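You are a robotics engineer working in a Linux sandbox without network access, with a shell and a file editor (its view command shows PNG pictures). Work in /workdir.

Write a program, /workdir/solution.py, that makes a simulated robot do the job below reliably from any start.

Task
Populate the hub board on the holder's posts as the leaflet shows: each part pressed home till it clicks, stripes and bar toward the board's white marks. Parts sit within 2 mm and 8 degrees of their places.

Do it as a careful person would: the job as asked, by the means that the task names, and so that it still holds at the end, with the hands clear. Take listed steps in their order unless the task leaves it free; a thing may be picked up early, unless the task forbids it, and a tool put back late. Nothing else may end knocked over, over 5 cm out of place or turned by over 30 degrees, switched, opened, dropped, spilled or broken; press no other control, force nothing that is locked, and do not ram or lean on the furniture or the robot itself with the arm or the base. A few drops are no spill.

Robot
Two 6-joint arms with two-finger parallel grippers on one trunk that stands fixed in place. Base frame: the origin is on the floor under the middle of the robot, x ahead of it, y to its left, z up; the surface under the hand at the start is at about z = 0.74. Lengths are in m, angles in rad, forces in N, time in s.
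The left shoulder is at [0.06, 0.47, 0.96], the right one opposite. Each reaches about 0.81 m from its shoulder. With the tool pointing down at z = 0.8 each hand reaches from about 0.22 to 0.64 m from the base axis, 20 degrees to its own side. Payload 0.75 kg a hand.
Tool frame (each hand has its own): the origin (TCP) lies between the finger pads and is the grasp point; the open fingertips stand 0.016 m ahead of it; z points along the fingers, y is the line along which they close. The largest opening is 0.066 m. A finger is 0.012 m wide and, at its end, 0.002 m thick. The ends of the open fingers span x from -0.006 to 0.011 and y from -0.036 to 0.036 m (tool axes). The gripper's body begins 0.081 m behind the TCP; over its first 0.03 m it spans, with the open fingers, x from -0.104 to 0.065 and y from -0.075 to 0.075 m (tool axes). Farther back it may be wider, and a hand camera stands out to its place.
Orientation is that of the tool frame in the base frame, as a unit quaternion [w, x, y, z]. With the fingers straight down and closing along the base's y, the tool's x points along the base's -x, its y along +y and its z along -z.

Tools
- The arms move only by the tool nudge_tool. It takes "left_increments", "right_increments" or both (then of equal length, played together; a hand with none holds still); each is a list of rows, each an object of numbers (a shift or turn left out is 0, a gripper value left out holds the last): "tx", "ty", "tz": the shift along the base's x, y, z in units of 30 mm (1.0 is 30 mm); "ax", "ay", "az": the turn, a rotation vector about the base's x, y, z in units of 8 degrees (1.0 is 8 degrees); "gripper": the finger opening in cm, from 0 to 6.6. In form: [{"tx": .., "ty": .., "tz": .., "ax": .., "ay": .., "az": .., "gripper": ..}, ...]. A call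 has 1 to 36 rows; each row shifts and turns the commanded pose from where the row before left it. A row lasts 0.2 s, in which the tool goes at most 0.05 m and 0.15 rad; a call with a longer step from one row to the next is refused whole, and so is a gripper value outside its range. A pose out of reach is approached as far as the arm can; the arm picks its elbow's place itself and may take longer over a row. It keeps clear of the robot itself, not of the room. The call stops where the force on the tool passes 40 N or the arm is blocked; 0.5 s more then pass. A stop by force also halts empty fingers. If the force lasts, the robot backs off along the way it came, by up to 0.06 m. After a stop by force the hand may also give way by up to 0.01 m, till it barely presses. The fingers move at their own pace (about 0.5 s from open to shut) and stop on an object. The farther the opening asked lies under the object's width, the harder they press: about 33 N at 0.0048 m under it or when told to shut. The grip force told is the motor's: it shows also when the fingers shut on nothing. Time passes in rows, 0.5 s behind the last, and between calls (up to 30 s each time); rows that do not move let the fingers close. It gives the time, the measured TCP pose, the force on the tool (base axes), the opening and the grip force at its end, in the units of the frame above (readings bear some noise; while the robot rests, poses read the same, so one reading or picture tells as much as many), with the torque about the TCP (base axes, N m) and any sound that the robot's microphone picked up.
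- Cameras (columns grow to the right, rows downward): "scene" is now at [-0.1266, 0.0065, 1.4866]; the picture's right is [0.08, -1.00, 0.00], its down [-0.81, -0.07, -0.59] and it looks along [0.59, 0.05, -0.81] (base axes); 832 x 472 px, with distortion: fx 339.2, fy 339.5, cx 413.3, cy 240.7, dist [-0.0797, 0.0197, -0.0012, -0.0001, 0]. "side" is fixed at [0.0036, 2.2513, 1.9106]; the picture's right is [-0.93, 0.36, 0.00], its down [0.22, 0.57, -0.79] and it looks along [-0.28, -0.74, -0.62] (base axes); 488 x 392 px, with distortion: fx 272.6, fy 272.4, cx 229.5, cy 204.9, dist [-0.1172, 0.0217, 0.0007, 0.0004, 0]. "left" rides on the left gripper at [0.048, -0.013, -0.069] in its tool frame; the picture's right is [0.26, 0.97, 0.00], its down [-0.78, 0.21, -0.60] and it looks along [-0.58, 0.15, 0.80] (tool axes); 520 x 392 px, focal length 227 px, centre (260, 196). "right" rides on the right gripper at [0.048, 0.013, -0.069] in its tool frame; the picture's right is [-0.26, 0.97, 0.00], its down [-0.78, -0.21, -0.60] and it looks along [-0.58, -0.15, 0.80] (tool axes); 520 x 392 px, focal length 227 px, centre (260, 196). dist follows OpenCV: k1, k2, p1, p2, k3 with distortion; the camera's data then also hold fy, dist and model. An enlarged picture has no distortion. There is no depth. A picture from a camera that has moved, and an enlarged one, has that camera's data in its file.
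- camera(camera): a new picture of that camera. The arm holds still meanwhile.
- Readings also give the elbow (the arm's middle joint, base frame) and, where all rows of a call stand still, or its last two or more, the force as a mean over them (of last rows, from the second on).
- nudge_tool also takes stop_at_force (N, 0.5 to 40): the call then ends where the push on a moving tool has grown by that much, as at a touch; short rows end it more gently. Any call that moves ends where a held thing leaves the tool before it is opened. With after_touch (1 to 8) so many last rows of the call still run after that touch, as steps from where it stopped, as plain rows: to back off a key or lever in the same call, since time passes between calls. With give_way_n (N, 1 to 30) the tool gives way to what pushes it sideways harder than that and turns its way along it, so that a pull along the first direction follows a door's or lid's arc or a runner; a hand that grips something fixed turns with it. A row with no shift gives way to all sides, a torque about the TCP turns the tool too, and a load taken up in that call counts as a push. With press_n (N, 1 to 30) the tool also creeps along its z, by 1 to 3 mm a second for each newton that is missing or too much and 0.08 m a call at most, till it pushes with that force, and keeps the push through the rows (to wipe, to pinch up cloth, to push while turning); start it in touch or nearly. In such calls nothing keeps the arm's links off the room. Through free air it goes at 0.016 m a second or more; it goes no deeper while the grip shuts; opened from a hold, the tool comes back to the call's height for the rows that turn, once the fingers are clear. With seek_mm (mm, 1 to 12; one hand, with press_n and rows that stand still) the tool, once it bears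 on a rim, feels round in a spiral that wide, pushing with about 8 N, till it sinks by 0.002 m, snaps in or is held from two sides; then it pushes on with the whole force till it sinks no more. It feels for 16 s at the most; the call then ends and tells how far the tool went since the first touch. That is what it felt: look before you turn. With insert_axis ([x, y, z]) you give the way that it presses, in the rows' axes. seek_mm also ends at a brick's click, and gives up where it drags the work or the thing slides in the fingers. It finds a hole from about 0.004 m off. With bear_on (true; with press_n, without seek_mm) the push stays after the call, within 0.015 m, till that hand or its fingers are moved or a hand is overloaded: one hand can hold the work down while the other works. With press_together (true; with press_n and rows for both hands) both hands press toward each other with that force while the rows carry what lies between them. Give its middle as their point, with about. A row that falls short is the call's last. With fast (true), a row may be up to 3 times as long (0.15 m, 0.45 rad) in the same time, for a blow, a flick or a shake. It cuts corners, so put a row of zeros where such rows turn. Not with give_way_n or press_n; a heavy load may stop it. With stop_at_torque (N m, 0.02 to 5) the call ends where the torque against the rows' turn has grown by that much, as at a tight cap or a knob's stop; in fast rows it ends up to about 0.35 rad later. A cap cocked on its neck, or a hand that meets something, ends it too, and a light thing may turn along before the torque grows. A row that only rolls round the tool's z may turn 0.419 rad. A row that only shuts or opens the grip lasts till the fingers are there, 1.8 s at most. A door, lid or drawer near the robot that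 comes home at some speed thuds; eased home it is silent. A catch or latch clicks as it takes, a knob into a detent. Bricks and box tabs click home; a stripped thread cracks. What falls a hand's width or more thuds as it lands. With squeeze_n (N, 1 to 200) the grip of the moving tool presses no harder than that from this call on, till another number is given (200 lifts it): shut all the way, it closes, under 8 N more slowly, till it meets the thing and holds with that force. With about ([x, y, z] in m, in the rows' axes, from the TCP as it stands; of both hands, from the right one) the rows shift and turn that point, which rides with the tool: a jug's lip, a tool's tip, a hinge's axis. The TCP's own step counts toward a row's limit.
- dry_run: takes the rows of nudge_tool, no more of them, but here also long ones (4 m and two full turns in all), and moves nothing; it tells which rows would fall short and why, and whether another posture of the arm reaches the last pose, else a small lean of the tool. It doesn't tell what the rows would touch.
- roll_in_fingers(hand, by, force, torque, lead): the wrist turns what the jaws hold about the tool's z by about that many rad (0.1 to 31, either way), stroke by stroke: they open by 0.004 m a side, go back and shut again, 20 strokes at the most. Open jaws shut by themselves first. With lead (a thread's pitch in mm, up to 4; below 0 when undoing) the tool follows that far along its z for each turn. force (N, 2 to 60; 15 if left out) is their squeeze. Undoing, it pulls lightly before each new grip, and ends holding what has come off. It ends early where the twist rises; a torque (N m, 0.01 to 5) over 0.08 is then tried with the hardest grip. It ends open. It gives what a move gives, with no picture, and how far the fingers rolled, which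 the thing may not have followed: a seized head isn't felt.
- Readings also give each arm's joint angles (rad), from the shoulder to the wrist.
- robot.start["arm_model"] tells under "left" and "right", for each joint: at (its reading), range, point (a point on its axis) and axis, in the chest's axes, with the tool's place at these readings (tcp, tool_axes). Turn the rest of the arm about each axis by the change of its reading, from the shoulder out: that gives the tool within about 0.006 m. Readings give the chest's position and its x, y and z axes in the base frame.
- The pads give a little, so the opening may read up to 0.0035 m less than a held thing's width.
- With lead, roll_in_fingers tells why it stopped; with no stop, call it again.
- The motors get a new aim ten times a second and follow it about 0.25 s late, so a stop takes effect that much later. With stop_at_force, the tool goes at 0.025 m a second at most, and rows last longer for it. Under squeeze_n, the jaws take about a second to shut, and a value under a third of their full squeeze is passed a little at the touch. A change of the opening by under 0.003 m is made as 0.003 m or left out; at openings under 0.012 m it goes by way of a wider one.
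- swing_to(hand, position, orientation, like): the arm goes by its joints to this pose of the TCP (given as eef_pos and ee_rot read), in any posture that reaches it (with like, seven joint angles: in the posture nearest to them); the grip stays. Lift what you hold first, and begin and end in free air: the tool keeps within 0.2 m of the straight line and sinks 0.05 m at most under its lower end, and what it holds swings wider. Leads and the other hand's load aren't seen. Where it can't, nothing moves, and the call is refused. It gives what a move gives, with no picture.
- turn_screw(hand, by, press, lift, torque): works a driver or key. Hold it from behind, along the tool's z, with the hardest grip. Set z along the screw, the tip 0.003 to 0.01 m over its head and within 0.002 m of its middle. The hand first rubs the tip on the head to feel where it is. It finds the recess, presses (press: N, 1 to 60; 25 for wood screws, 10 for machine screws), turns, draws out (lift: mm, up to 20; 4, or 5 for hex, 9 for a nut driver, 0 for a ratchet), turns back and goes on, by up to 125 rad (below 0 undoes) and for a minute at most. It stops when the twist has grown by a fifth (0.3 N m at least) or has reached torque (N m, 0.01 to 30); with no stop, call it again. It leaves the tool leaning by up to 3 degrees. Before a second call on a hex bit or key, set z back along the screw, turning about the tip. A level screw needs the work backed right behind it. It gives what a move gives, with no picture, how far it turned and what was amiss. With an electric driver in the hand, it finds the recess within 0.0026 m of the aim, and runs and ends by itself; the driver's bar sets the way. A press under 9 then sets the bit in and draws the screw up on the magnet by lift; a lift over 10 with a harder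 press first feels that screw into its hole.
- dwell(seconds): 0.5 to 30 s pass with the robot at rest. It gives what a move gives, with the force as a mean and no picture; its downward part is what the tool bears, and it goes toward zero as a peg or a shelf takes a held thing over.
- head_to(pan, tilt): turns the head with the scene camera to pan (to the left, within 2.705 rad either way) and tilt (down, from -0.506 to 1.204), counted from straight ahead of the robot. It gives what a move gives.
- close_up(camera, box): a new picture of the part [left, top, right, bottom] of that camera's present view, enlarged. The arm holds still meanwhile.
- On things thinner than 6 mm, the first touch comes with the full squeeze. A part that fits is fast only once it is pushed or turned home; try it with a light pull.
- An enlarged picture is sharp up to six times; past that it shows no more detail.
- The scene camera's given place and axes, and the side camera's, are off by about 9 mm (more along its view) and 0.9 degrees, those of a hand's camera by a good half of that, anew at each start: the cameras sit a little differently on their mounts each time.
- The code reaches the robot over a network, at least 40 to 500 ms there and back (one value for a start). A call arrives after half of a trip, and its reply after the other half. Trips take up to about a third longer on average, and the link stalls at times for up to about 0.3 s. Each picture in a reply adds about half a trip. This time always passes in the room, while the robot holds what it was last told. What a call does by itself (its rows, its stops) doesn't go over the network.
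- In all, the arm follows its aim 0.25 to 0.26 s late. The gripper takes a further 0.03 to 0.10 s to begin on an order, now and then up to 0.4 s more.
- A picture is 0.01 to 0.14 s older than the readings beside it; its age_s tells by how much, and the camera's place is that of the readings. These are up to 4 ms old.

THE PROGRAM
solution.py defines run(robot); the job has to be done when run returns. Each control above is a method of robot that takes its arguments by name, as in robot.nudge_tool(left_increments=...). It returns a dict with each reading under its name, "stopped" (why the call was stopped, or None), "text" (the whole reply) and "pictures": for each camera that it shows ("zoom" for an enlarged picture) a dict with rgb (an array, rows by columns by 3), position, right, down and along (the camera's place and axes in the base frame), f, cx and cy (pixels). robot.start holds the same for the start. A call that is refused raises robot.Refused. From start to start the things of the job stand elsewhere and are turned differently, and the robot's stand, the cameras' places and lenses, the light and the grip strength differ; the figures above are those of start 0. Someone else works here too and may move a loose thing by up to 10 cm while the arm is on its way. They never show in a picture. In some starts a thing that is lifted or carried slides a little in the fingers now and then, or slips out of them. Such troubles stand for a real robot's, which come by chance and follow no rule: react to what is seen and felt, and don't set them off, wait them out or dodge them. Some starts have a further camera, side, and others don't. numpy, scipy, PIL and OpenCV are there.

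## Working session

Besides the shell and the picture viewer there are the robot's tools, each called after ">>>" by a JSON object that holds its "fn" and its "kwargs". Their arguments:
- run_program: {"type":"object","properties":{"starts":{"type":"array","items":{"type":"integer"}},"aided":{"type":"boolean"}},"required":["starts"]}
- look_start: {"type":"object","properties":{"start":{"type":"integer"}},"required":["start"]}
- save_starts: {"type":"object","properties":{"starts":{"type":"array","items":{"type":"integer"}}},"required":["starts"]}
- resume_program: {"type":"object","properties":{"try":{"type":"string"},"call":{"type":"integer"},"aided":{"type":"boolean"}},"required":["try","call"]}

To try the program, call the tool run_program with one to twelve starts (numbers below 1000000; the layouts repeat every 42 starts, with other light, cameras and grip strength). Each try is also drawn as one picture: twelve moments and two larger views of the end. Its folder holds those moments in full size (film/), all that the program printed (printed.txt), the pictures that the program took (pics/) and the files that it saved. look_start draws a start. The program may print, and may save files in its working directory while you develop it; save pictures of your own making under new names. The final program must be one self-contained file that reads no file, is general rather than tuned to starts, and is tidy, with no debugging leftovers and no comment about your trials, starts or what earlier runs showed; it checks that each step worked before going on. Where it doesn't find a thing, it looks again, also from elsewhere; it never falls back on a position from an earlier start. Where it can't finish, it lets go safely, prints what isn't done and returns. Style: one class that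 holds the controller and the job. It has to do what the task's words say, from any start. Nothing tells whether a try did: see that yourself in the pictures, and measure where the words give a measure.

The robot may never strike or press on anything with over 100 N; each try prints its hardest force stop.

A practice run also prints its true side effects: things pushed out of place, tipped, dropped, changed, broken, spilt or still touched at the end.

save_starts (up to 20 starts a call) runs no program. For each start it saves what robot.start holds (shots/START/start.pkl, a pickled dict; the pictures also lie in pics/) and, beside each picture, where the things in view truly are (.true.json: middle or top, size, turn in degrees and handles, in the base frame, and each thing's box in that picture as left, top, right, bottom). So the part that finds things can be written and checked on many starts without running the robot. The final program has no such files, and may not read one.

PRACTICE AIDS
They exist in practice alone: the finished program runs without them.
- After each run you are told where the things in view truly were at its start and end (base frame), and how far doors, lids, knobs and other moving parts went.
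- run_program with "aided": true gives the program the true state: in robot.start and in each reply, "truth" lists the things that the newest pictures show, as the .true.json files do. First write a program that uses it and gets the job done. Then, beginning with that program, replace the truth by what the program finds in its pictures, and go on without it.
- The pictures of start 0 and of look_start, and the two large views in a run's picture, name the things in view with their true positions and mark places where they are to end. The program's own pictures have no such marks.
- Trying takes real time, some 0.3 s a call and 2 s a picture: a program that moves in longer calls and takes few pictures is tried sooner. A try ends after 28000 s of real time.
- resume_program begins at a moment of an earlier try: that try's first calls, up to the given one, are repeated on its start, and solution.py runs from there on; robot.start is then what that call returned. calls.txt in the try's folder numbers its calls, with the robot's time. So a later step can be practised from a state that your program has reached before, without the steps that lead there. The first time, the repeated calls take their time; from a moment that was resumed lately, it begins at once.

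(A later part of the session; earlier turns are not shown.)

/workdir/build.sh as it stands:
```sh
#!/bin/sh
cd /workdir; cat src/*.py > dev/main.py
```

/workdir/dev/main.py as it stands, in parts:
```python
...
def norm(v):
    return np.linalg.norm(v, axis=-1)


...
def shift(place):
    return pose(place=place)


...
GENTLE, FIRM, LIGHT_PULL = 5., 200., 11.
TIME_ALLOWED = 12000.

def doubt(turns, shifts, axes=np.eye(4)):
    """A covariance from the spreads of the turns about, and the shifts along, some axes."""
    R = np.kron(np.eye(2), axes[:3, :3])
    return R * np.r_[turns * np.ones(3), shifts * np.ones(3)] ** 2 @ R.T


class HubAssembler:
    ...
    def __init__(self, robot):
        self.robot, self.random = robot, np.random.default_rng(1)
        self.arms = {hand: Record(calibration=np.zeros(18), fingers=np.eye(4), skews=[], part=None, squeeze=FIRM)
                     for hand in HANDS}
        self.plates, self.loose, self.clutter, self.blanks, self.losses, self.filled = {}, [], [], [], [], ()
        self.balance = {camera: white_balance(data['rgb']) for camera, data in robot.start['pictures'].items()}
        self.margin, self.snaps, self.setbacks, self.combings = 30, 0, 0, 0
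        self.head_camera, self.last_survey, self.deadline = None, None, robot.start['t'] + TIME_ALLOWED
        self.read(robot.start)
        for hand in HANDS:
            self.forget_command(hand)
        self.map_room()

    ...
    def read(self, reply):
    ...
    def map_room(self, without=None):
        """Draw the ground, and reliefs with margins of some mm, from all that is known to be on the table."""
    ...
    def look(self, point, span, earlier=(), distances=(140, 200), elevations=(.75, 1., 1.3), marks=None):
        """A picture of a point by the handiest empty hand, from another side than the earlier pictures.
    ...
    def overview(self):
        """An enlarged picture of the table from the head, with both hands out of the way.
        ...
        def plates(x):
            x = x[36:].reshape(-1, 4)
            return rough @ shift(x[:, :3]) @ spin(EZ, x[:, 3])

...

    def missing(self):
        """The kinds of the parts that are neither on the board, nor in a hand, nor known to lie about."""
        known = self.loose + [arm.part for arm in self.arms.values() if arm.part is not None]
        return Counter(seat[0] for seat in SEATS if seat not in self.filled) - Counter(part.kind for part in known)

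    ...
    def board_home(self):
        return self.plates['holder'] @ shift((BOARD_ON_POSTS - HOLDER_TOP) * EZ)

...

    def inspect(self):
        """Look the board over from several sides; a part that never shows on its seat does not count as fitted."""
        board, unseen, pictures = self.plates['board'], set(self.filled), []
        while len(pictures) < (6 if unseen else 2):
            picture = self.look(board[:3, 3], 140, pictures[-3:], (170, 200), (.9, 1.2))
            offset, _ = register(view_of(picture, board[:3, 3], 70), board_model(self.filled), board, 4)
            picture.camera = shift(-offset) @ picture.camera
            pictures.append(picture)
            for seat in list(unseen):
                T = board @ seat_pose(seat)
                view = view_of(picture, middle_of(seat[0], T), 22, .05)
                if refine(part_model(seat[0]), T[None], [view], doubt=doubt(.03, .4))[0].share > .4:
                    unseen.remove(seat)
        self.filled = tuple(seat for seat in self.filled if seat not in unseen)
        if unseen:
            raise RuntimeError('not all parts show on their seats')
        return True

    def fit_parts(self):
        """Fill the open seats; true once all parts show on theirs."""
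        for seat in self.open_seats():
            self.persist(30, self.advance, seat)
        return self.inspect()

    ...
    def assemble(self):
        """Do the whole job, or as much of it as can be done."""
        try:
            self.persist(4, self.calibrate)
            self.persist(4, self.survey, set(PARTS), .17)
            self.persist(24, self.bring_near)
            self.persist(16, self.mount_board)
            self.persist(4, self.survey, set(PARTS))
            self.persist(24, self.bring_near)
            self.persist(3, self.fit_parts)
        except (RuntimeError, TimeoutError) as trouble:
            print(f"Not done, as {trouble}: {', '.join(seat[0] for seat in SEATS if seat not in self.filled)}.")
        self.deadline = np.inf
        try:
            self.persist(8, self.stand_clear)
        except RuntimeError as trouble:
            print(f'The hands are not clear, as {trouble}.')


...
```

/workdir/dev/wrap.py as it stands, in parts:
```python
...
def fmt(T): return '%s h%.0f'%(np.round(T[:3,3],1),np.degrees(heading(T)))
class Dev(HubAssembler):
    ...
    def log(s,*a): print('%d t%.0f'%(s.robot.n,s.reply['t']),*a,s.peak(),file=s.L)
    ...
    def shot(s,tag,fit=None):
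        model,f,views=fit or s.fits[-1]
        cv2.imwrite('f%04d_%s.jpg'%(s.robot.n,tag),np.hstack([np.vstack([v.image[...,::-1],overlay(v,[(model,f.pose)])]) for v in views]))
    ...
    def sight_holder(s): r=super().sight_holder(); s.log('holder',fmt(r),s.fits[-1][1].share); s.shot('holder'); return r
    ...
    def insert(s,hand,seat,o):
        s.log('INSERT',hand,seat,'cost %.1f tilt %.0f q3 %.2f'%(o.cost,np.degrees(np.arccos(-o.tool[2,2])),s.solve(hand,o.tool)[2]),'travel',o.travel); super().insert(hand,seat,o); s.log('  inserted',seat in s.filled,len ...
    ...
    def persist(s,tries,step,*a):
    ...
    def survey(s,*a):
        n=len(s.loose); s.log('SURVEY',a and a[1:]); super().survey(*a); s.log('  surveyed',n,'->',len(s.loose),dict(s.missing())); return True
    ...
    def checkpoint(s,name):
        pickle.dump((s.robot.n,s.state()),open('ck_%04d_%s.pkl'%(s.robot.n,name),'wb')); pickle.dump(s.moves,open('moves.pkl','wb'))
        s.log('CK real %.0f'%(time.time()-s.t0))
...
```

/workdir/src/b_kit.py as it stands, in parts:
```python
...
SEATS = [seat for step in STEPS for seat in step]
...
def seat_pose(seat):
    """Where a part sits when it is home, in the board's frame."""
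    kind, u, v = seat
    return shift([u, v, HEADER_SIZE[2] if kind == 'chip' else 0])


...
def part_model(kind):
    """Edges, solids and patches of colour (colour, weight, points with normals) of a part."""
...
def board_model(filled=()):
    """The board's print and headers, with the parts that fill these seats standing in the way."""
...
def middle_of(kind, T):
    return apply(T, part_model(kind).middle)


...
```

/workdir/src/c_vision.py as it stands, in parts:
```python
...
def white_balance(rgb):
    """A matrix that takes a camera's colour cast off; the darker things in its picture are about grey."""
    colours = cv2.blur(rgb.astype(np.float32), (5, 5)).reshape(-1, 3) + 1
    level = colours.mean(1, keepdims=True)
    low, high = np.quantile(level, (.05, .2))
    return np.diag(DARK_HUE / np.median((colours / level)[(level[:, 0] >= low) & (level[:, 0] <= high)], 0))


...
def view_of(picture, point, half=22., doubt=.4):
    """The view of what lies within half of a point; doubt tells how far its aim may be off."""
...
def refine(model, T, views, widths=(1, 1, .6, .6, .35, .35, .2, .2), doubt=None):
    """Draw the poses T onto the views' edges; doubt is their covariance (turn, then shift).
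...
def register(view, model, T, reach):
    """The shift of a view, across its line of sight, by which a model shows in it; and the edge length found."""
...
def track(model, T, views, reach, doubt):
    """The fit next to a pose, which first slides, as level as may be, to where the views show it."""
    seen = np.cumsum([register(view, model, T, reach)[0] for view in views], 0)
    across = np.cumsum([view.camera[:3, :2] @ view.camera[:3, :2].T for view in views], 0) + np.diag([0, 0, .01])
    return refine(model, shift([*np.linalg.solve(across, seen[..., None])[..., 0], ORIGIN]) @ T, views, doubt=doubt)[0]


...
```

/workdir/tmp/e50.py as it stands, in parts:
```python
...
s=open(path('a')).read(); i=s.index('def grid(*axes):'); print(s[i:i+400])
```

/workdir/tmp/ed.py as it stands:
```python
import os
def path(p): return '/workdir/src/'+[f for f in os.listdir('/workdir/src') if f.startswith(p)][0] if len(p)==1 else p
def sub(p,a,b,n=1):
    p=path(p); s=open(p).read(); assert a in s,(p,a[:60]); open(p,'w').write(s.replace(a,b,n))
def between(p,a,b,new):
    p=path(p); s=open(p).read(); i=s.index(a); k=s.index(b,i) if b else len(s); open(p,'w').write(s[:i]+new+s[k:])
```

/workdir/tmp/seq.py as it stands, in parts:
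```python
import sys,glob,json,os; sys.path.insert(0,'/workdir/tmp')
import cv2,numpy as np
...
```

```bash
cd /workdir; cat > tmp/e52.py <<'EOF'
import sys; sys.path.insert(0,'/workdir/tmp')
from ed import *
between('g','    def inspect(self):','    def fit_parts(self):','''    def shows(self, seat, picture):
        """Whether a picture shows a part at home on its seat."""
        T = self.plates['board'] @ seat_pose(seat)
        view = view_of(picture, middle_of(seat[0], T), 22, .05)
        return refine(part_model(seat[0]), T[None], [view], doubt=doubt(.03, .4))[0].share > .4

    def unseen(self, seats, span):
        """Those of some seats on which no part shows, in pictures of their middle from up to three sides."""
        board, pictures = self.plates['board'], []
        point = np.mean([middle_of(seat[0], board @ seat_pose(seat)) for seat in seats], 0)
        while seats and len(pictures) < 3:
            picture = self.look(point, span, pictures, (160, 200), (.7, .95, 1.2))
            offset, _ = register(view_of(picture, point, span / 2), board_model(self.filled), board, 4)
            picture.camera = shift(-offset) @ picture.camera
            pictures.append(picture)
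            seats = [seat for seat in seats if not self.shows(seat, picture)]
        return seats

    def inspect(self):
        """Look the board over, then closely at each seat whose part did not show; true if they all do.

        Such a seat is opened again only when a part of its kind lies elsewhere, so that no fitted part is pulled at.
        """
        self.doubted = {seat for seat in self.unseen(self.filled, 140) if self.unseen([seat], 70)}
        if not self.doubted:
            return True
        self.survey({seat[0] for seat in self.doubted}, .07)
        empty = {seat for seat in self.doubted if any(part.kind == seat[0] for part in self.loose)}
        self.filled, self.doubted = tuple(seat for seat in self.filled if seat not in empty), self.doubted - empty
        raise RuntimeError('not all parts show on their seats')

''')
sub('g',"""{', '.join(seat[0] for seat in SEATS if seat not in self.filled)}""","""{', '.join(self.unfitted())}""")
sub('f','''    def missing(self):''','''    def unfitted(self):
        """The kinds of the parts that are not known to sit on the board."""
        return [seat[0] for seat in SEATS if seat not in self.filled or seat in self.doubted]

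    def missing(self):''')
sub('f',"Counter(seat[0] for seat in SEATS if seat not in self.filled) - Counter","Counter(self.unfitted()) - Counter")
sub('e',"""        self.plates, self.loose, self.clutter, self.blanks, self.losses, self.filled = {}, [], [], [], [], ()
""","""        self.plates, self.loose, self.clutter, self.blanks, self.losses = {}, [], [], [], []
        self.filled, self.doubted = (), set()
""")
sub('e',"TIME_ALLOWED = 12000.","TIME_ALLOWED = 9000.")
EOF
python tmp/e52.py && ./build.sh && python -c "
import sys; sys.path.insert(0,'dev'); import main; print('ok')" && python tmp/unused.py
cat > solution.py <<'EOF'
import sys; sys.path.insert(0,'/workdir/dev')
from wrap import *
class T(Dev):
    blind=None
    def shows(s,seat,picture):
        r=super().shows(seat,picture); s.log('   shows',seat,r,'%.2f len %.0f'%(s.fits[-1][1].share,s.fits[-1][1].length))
        if picture.point is not None and norm(picture.point-middle_of(seat[0],s.plates['board']@seat_pose(seat)))<1: s.shot('show')
        return r and seat!=s.blind
def run(robot):
    d=T(robot); d.deadline=1e9
    try:
        d.persist(4,d.calibrate)
        d.sight_holder(); d.plates['board']=d.board_home(); d.filled=tuple(SEATS); d.map_room()
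        b=d.plates['board']; ps=[]
        for _ in range(2): ps.append(d.look(b[:3,3],140,ps,(170,200),(.9,1.2)))
        fit=track(board_model(d.filled),b,[view_of(p,b[:3,3],70,.1) for p in ps],4,doubt([.002,.002,.02],[3,3,.5]))
        d.log('board',fmt(b),fmt(fit.pose),fit.share); d.plates['board']=fit.pose; d.map_room(); d.overview(); d.checkpoint('ready')
        d.log('TEST whole'); d.persist(3,d.fit_parts)
        for seat in SEATS: d.log('TEST close',seat); d.log(' ->',d.unseen([seat],70))
        d.log('TEST blind'); d.blind=SEATS[-1]
        try: d.persist(2,d.fit_parts)
        except RuntimeError as e: print('Not done, as',e,d.unfitted(),len(d.filled),len(d.loose))
        d.persist(8,d.stand_clear)
    except Exception: d.log(traceback.format_exc()); print('CRASH')
EOF
```

```text
ok
unused top ['run']
square_holds unused {'holds'}
unused def run
key free {'scale'}
unused def __init__
plates free {'rough'}
misfit free {'spread', 'plates', 'sights', 'names'}
known free {'kind', 'self'}
postures free {'self', 'standoff'}
attr never read set()
fields never read set()
lines 2567 Counter({120: 45})
```

>>> {"fn": "resume_program", "kwargs": {"try": "051_start641991", "call": 1470, "aided": false}}

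```text
start 641991: the program ran to its end; ended at 3302 s after 4 calls; force stops 0; side effects: none; picture: runs/052_start641991/film.png
truly, at the start (base frame, m): large hub board middle [0.466, 0.095, 0.769], turned -90.0 degrees; upright usb socket middle [0.334, 0.163, 0.753], turned 22.0 degrees; small capacitor middle [0.48, -0.15, 0.754], turned 75.0 degrees; box fuse middle [0.278, -0.121, 0.752], turned -76.0 degrees; square usb socket middle [0.284, 0.027, 0.755], turned 134.0 degrees; small capacitor middle [0.562, 0.059, 0.744], turned 95.0 degrees; large capacitor middle [0.409, 0.096, 0.756], turned -125.0 degrees; upright usb socket middle [0.306, -0.134, 0.753], turned -123.0 degrees; small capacitor middle [0.312, -0.006, 0.754], turned 15.0 degrees; upright usb socket middle [0.464, -0.235, 0.753], turned 99.0 degrees; box fuse middle [0.276, -0.259, 0.752], turned -145.0 degrees; power jack middle [0.316, -0.066, 0.755], turned -138.0 degrees; chip module middle [0.424, -0.191, 0.756], turned -152.0 degrees; small capacitor middle [0.341, -0.292, 0.744], turned -94.0 degrees; choke coil middle [0.274, -0.172, 0.756], turned 36.0 degrees; upright usb socket middle [0.291, -0.294, 0.747], turned 123.0 degrees
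truly, at the end (base frame, m): large hub board middle [0.417, -0.05, 0.772], turned -90.0 degrees; upright usb socket middle [0.375, -0.036, 0.774], turned -90.0 degrees; square usb socket middle [0.458, -0.014, 0.775], turned -90.0 degrees; small capacitor middle [0.413, -0.092, 0.773], turned -90.0 degrees; large capacitor middle [0.434, -0.021, 0.777], turned -91.0 degrees; upright usb socket middle [0.375, -0.092, 0.774], turned -90.0 degrees; small capacitor middle [0.413, -0.036, 0.773], turned -90.0 degrees; upright usb socket middle [0.375, -0.064, 0.774], turned -91.0 degrees; power jack middle [0.458, -0.088, 0.774], turned -91.0 degrees; chip module middle [0.457, -0.051, 0.778], turned -90.0 degrees; choke coil middle [0.434, -0.081, 0.774], turned -90.0 degrees; upright usb socket middle [0.375, -0.008, 0.774], turned -90.0 degrees; yellow towel middle [0.611, 0.331, 0.762], its own corners [[0.663, 0.442, 0.747], [0.567, 0.43, 0.741], [0.55, 0.373, 0.749], [0.689, 0.239, 0.741]], 20% lying open; hub kit board middle [0.391, -0.055, 0.752], turned -90.0 degrees; board holder middle [0.417, -0.051, 0.761], turned -90.0 degrees; teal t-shirt middle [0.57, -0.633, 0.783], its own corners (two of the hem, then the upper outer ends) [[0.468, -0.586, 0.742], [0.501, -0.605, 0.741], [0.471, -0.672, 0.772], [0.47, -0.654, 0.743]], the middle of its top edge [0.636, -0.657, 0.807], 13% lying open
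CRASH
```

```bash
cd /workdir; cat runs/052_start641991/log.txt | cut -c1-220 | tail -40; tail -8 runs/052_start641991/calls.txt
```

```text
0 t3288 STAGE calibrate PEAK 120 now 117
4 t3302 CK real 10 PEAK 126 now 123
4 t3302 Traceback (most recent call last):
  File "solution.py", line 12, in run
    d.persist(4,d.calibrate)
    ~~~~~~~~~^^^^^^^^^^^^^^^
  File "/workdir/dev/wrap.py", line 98, in persist
    super().persist(tries,f,*a)
    ~~~~~~~~~~~~~~~^^^^^^^^^^^^
  File "/workdir/dev/main.py", line 2540, in persist
    if step(*arguments):
       ~~~~^^^^^^^^^^^^
  File "/workdir/dev/wrap.py", line 91, in f
    try: return step(*a)
                ~~~~^^^^
  File "/workdir/dev/wrap.py", line 112, in calibrate
    def calibrate(s): s.log('STAGE calibrate'); return super().calibrate()
                                                       ~~~~~~~~~~~~~~~~~^^
  File "/workdir/dev/main.py", line 1591, in calibrate
    self.head, table = self.picture('scene'), shift([450, 0, MAT_TOP]) @ spin(EZ, -np.pi / 2)
                       ~~~~~~~~~~~~^^^^^^^^^
  File "/workdir/dev/wrap.py", line 31, in picture
    p=super().picture(camera,point,span); p.hand=camera; p.n=s.robot.n; p.point=point; p.truth=s.robot.last.get('truth')
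  File "/workdir/dev/main.py", line 1491, in picture
    rgb=cv2.transform(data['rgb'], self.balance[camera]), size=np.array(data['rgb'].shape[1::-1]), screens=[],
                                   ~~~~~~~~~~~~^^^^^^^^
KeyError: 'scene'
 
1467 3282.7 s nudge_tool
1468 3283.8 s nudge_tool
1469 3285.5 s nudge_tool
1470 3287.8 s nudge_tool
1471 3295.4 s nudge_tool
1472 3300.2 s nudge_tool
1473 3301.6 s head_to
1474 3301.8 s camera
```

```bash
cd /workdir; ls runs/051_start641991/pics | head -8; python - <<'EOF'
s=open('solution.py').read()
s=s.replace("d=T(robot); d.deadline=1e9","d=T(robot); d.deadline=1e9\n    import glob\n    d.balance={c:white_balance(cv2.imread(sorted(glob.glob('/workdir/runs/051_start641991/pics/0*0_%s.png'%c))[0])[...,::-1]) for c in ('scene','left','right')}")
open('solution.py','w').write(s)
EOF
ls runs/051_start641991/pics/0*0_left.png runs/051_start641991/pics/0*0_scene.png
```

```text
000_left.json
000_left.png
000_right.json
000_right.png
000_scene.json
000_scene.png
000_side.json
000_side.png
runs/051_start641991/pics/000_left.png
runs/051_start641991/pics/000_scene.png
```

>>> {"fn": "resume_program", "kwargs": {"try": "051_start641991", "call": 1470, "aided": false}}

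```text
start 641991: the program ran to its end; ended at 4186 s after 374 calls; force stops 0; side effects: none; picture: runs/053_start641991/film.png
truly, at the start (base frame, m): large hub board middle [0.466, 0.095, 0.769], turned -90.0 degrees; upright usb socket middle [0.334, 0.163, 0.753], turned 22.0 degrees; small capacitor middle [0.48, -0.15, 0.754], turned 75.0 degrees; box fuse middle [0.278, -0.121, 0.752], turned -76.0 degrees; square usb socket middle [0.284, 0.027, 0.755], turned 134.0 degrees; small capacitor middle [0.562, 0.059, 0.744], turned 95.0 degrees; large capacitor middle [0.409, 0.096, 0.756], turned -125.0 degrees; upright usb socket middle [0.306, -0.134, 0.753], turned -123.0 degrees; small capacitor middle [0.312, -0.006, 0.754], turned 15.0 degrees; upright usb socket middle [0.464, -0.235, 0.753], turned 99.0 degrees; box fuse middle [0.276, -0.259, 0.752], turned -145.0 degrees; power jack middle [0.316, -0.066, 0.755], turned -138.0 degrees; chip module middle [0.424, -0.191, 0.756], turned -152.0 degrees; small capacitor middle [0.341, -0.292, 0.744], turned -94.0 degrees; choke coil middle [0.274, -0.172, 0.756], turned 36.0 degrees; upright usb socket middle [0.291, -0.294, 0.747], turned 123.0 degrees
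truly, at the end (base frame, m): large hub board middle [0.417, -0.05, 0.772], turned -90.0 degrees; upright usb socket middle [0.375, -0.036, 0.774], turned -90.0 degrees; square usb socket middle [0.458, -0.014, 0.775], turned -90.0 degrees; box fuse middle [0.394, -0.064, 0.772], turned -88.0 degrees; small capacitor middle [0.413, -0.092, 0.773], turned -90.0 degrees; large capacitor middle [0.434, -0.021, 0.777], turned -91.0 degrees; upright usb socket middle [0.375, -0.092, 0.774], turned -90.0 degrees; tall crystal middle [0.433, -0.051, 0.774], turned 90.0 degrees; small capacitor middle [0.413, -0.036, 0.773], turned -90.0 degrees; upright usb socket middle [0.375, -0.064, 0.774], turned -91.0 degrees; box fuse middle [0.394, -0.036, 0.772], turned -90.0 degrees; power jack middle [0.458, -0.088, 0.774], turned -91.0 degrees; chip module middle [0.457, -0.051, 0.778], turned -90.0 degrees; small capacitor middle [0.413, -0.064, 0.773], turned -91.0 degrees; box fuse middle [0.394, -0.092, 0.772], turned -91.0 degrees; choke coil middle [0.434, -0.081, 0.774], turned -90.0 degrees
Not done, as not all parts show on their seats ['usb'] 18 0
```

```bash
cd /workdir; grep -v "CK real\|TEXT" runs/053_start641991/log.txt | cut -c1-170 | awk '{ $1=""; print }' | head -150
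```

```text
 t3288 STAGE calibrate PEAK 132 now 126
 t3379 fingers left [-0.33 -0.11 -0.11] [-0. 0. 0.] [np.float64(0.86), np.float64(0.84)] PEAK 165 now 147
 t3464 fingers right [-0.14 -0.05 -0.05] [-0. 0. 0.] [np.float64(0.8), np.float64(0.81)]
 t3468 holder [410.9 -53.2 753. ] h-90 0.8393602694670095
 t3473 board [410.9 -53.2 768.4] h-90 [410.6 -53.1 769.8] h-90 0.61175841480662
 t3478 TEST whole
 t3478 STAGE inspect
 t3482 shows ('chip', 0, 40) True 0.48 len 184
 t3482 shows ('crystal', 0, 16) True 0.46 len 65
 t3482 shows ('fuse', -42, -23) True 0.66 len 41
 t3482 shows ('fuse', -14, -23) True 0.68 len 40
 t3482 shows ('fuse', 14, -23) True 0.69 len 41
 t3482 shows ('fuse', 42, -23) True 0.67 len 40
 t3482 shows ('small_cap', -42, -4) True 0.62 len 80
 t3482 shows ('small_cap', -14, -4) True 0.62 len 75
 t3482 shows ('small_cap', 14, -4) True 0.57 len 73
 t3482 shows ('small_cap', 42, -4) True 0.62 len 73
 t3482 shows ('coil', 30, 17) True 0.67 len 103
 t3482 shows ('large_cap', -30, 17) True 0.71 len 130
 t3482 shows ('jack', 37, 41) True 0.67 len 90
 t3482 shows ('host', -37, 41) True 0.51 len 100
 t3482 shows ('usb', -42, -42) True 0.55 len 41
 t3482 shows ('usb', -14, -42) True 0.54 len 80
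 t3482 shows ('usb', 14, -42) True 0.61 len 76
 t3482 shows ('usb', 42, -42) True 0.45 len 79
 t3482 inspected 18 18
 t3482 TEST close ('chip', 0, 40)
 t3482 shows ('chip', 0, 40) True 0.71 len 185
 t3482 -> []
 t3482 TEST close ('crystal', 0, 16)
 t3482 shows ('crystal', 0, 16) True 0.76 len 59
 t3482 -> []
 t3482 TEST close ('fuse', -42, -23)
 t3486 shows ('fuse', -42, -23) True 0.77 len 41
 t3486 -> []
 t3486 TEST close ('fuse', -14, -23)
 t3488 shows ('fuse', -14, -23) True 0.77 len 41
 t3488 -> []
 t3488 TEST close ('fuse', 14, -23)
 t3490 shows ('fuse', 14, -23) True 0.82 len 41
 t3490 -> []
 t3490 TEST close ('fuse', 42, -23)
 t3492 shows ('fuse', 42, -23) True 0.78 len 42
 t3492 -> []
 t3492 TEST close ('small_cap', -42, -4)
 t3494 shows ('small_cap', -42, -4) True 0.77 len 73
 t3494 -> []
 t3494 TEST close ('small_cap', -14, -4)
 t3496 shows ('small_cap', -14, -4) True 0.77 len 73
 t3496 -> []
 t3496 TEST close ('small_cap', 14, -4)
 t3498 shows ('small_cap', 14, -4) True 0.76 len 73
 t3498 -> []
 t3498 TEST close ('small_cap', 42, -4)
 t3500 shows ('small_cap', 42, -4) True 0.77 len 74
 t3500 -> []
 t3500 TEST close ('coil', 30, 17)
 t3500 shows ('coil', 30, 17) True 0.73 len 100
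 t3500 -> []
 t3500 TEST close ('large_cap', -30, 17)
 t3505 shows ('large_cap', -30, 17) True 0.80 len 125
 t3505 -> []
 t3505 TEST close ('jack', 37, 41)
 t3507 shows ('jack', 37, 41) True 0.85 len 81
 t3507 -> []
 t3507 TEST close ('host', -37, 41)
 t3509 shows ('host', -37, 41) True 0.50 len 103
 t3509 -> []
 t3509 TEST close ('usb', -42, -42)
 t3511 shows ('usb', -42, -42) True 0.71 len 101
 t3511 -> []
 t3511 TEST close ('usb', -14, -42)
 t3511 shows ('usb', -14, -42) True 0.78 len 88
 t3511 -> []
 t3511 TEST close ('usb', 14, -42)
 t3511 shows ('usb', 14, -42) True 0.59 len 104
 t3511 -> []
 t3511 TEST close ('usb', 42, -42)
 t3515 shows ('usb', 42, -42) True 0.87 len 79
 t3515 -> []
 t3515 TEST blind
 t3515 STAGE inspect
 t3517 shows ('chip', 0, 40) False 0.31 len 168
 t3517 shows ('crystal', 0, 16) False 0.33 len 77
 t3517 shows ('fuse', -42, -23) True 0.45 len 59
 t3517 shows ('fuse', -14, -23) True 0.53 len 59
 t3517 shows ('fuse', 14, -23) True 0.49 len 59
 t3517 shows ('fuse', 42, -23) True 0.48 len 56
 t3517 shows ('small_cap', -42, -4) True 0.51 len 84
 t3517 shows ('small_cap', -14, -4) True 0.57 len 80
 t3517 shows ('small_cap', 14, -4) True 0.58 len 78
 t3517 shows ('small_cap', 42, -4) True 0.61 len 75
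 t3517 shows ('coil', 30, 17) True 0.54 len 100
 t3517 shows ('large_cap', -30, 17) True 0.61 len 121
 t3517 shows ('jack', 37, 41) True 0.46 len 95
 t3517 shows ('host', -37, 41) False 0.35 len 106
 t3517 shows ('usb', -42, -42) True 0.61 len 98
 t3517 shows ('usb', -14, -42) True 0.66 len 97
 t3517 shows ('usb', 14, -42) True 0.68 len 99
 t3517 shows ('usb', 42, -42) True 0.56 len 97
 t3523 shows ('chip', 0, 40) True 0.73 len 173
 t3523 shows ('crystal', 0, 16) True 0.42 len 55
 t3523 shows ('host', -37, 41) False 0.28 len 30
 t3523 shows ('usb', 42, -42) True 0.44 len 98
 t3529 shows ('host', -37, 41) True 0.67 len 26
 t3529 shows ('usb', 42, -42) True 0.42 len 93
 t3531 shows ('usb', 42, -42) True 0.74 len 104
 t3533 shows ('usb', 42, -42) True 0.74 len 89
 t3537 shows ('usb', 42, -42) True 0.76 len 83
 t3537 SURVEY (0.07,)
 t3556 examine [423. 66. 754.] None large_cap:8/0.23 usb:7/0.42 host:5/0.33 PEAK 228 now 212
 t3572 examine [423. 124. 754.] None usb:11/0.39 large_cap:7/0.36 host:6/0.34
 t3585 examine [ 427. -484. 744.] None crystal:-13/0.00 usb:-15/0.00 host:-19/0.00
 t3589 examine [ 461. -492. 744.] None crystal:-12/0.01 usb:-14/0.00 host:-16/0.01
 t3607 examine [578. 76. 744.] None crystal:4/0.30 large_cap:3/0.23 large_cap:0/0.19
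 t3621 examine [512. 67. 754.] None crystal:-4/0.17 usb:-11/0.06 host:-13/0.10
 t3630 examine [595. 23. 744.] None usb:7/0.34 crystal:5/0.32 large_cap:4/0.32
 t3639 examine [585. 55. 744.] None usb:4/0.37 crystal:3/0.30 host:-2/0.26
 t3647 examine [588. 44. 744.] None crystal:2/0.27 usb:-1/0.29 host:-3/0.20
 t3661 examine [512. 125. 754.] None large_cap:10/0.35 usb:8/0.33 crystal:6/0.35
 t3675 examine [312. 135. 762.] None large_cap:11/0.24 jack:0/0.10 crystal:-11/0.12
 t3683 examine [269. 135. 762.] None large_cap:19/0.29 jack:11/0.22 usb:-3/0.23
 t3691 examine [233. -27. 744.] None crystal:-9/0.12 usb:-12/0.12 large_cap:-14/0.30
 t3697 examine [233. -94. 744.] None crystal:-4/0.20 host:-7/0.17 usb:-7/0.16
 t3706 examine [ 344. -168. 762.] None large_cap:8/0.35 jack:-3/0.23 usb:-7/0.21
 t3716 examine [ 302. -209. 762.] None large_cap:11/0.17 jack:4/0.15 crystal:-11/0.12
 t3733 examine [ 387. -249. 762.] None large_cap:40/0.42 large_cap:25/0.35 jack:16/0.29
 t3751 examine [ 350. -208. 762.] None jack:-11/0.08 crystal:-11/0.08 usb:-11/0.13
 t3768 examine [ 335. -208. 762.] None crystal:-8/0.11 crystal:-11/0.11 large_cap:-12/0.13
 t3782 examine [354. 94. 762.] None large_cap:3/0.22 jack:-1/0.12 crystal:-8/0.20
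 t3791 examine [438. 116. 754.] None large_cap:15/0.34 usb:8/0.35 crystal:2/0.29
 t3808 examine [587. 94. 744.] None crystal:-2/0.24 crystal:-4/0.19 usb:-4/0.23
 t3822 examine [352. 137. 762.] None large_cap:24/0.25 jack:8/0.14 usb:-2/0.20
 t3836 examine [252. 151. 754.] None large_cap:1/0.17 crystal:1/0.30 crystal:-1/0.24
 t3849 examine [267. 94. 762.] None large_cap:9/0.15 jack:2/0.14 crystal:-7/0.18
 t3855 examine [ 342. -248. 762.] None large_cap:3/0.17 jack:-3/0.13 usb:-4/0.17
 t3855 surveyed 0 -> 0 {'usb': 1}
 t3855 inspected 18 18
 t3855 TROUBLE not all parts show on their seats
 t3855 STAGE inspect
 t3860 shows ('chip', 0, 40) True 0.42 len 180
 t3860 shows ('crystal', 0, 16) True 0.55 len 60
 t3860 shows ('fuse', -42, -23) True 0.50 len 46
 t3860 shows ('fuse', -14, -23) True 0.53 len 43
 t3860 shows ('fuse', 14, -23) True 0.64 len 39
 t3860 shows ('fuse', 42, -23) True 0.73 len 35
 t3860 shows ('small_cap', -42, -4) True 0.62 len 89
 t3860 shows ('small_cap', -14, -4) True 0.61 len 80
 t3860 shows ('small_cap', 14, -4) True 0.59 len 75
 t3860 shows ('small_cap', 42, -4) True 0.56 len 70
```

```bash
cd /workdir; ./build.sh; cp dev/main.py solution.py; cp solution.py tmp/solution_054.py; rm -f runs/053_start641991/p0*.pkl runs/052_start641991/p0*.pkl; python -c "import solution; print('ok')"; grep -n "open(\|pickle\|/workdir\|truth" solution.py; df -h /workdir | tail -1
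```

```text
ok
/dev/vda        252G  5.3G   76G   7% /
```

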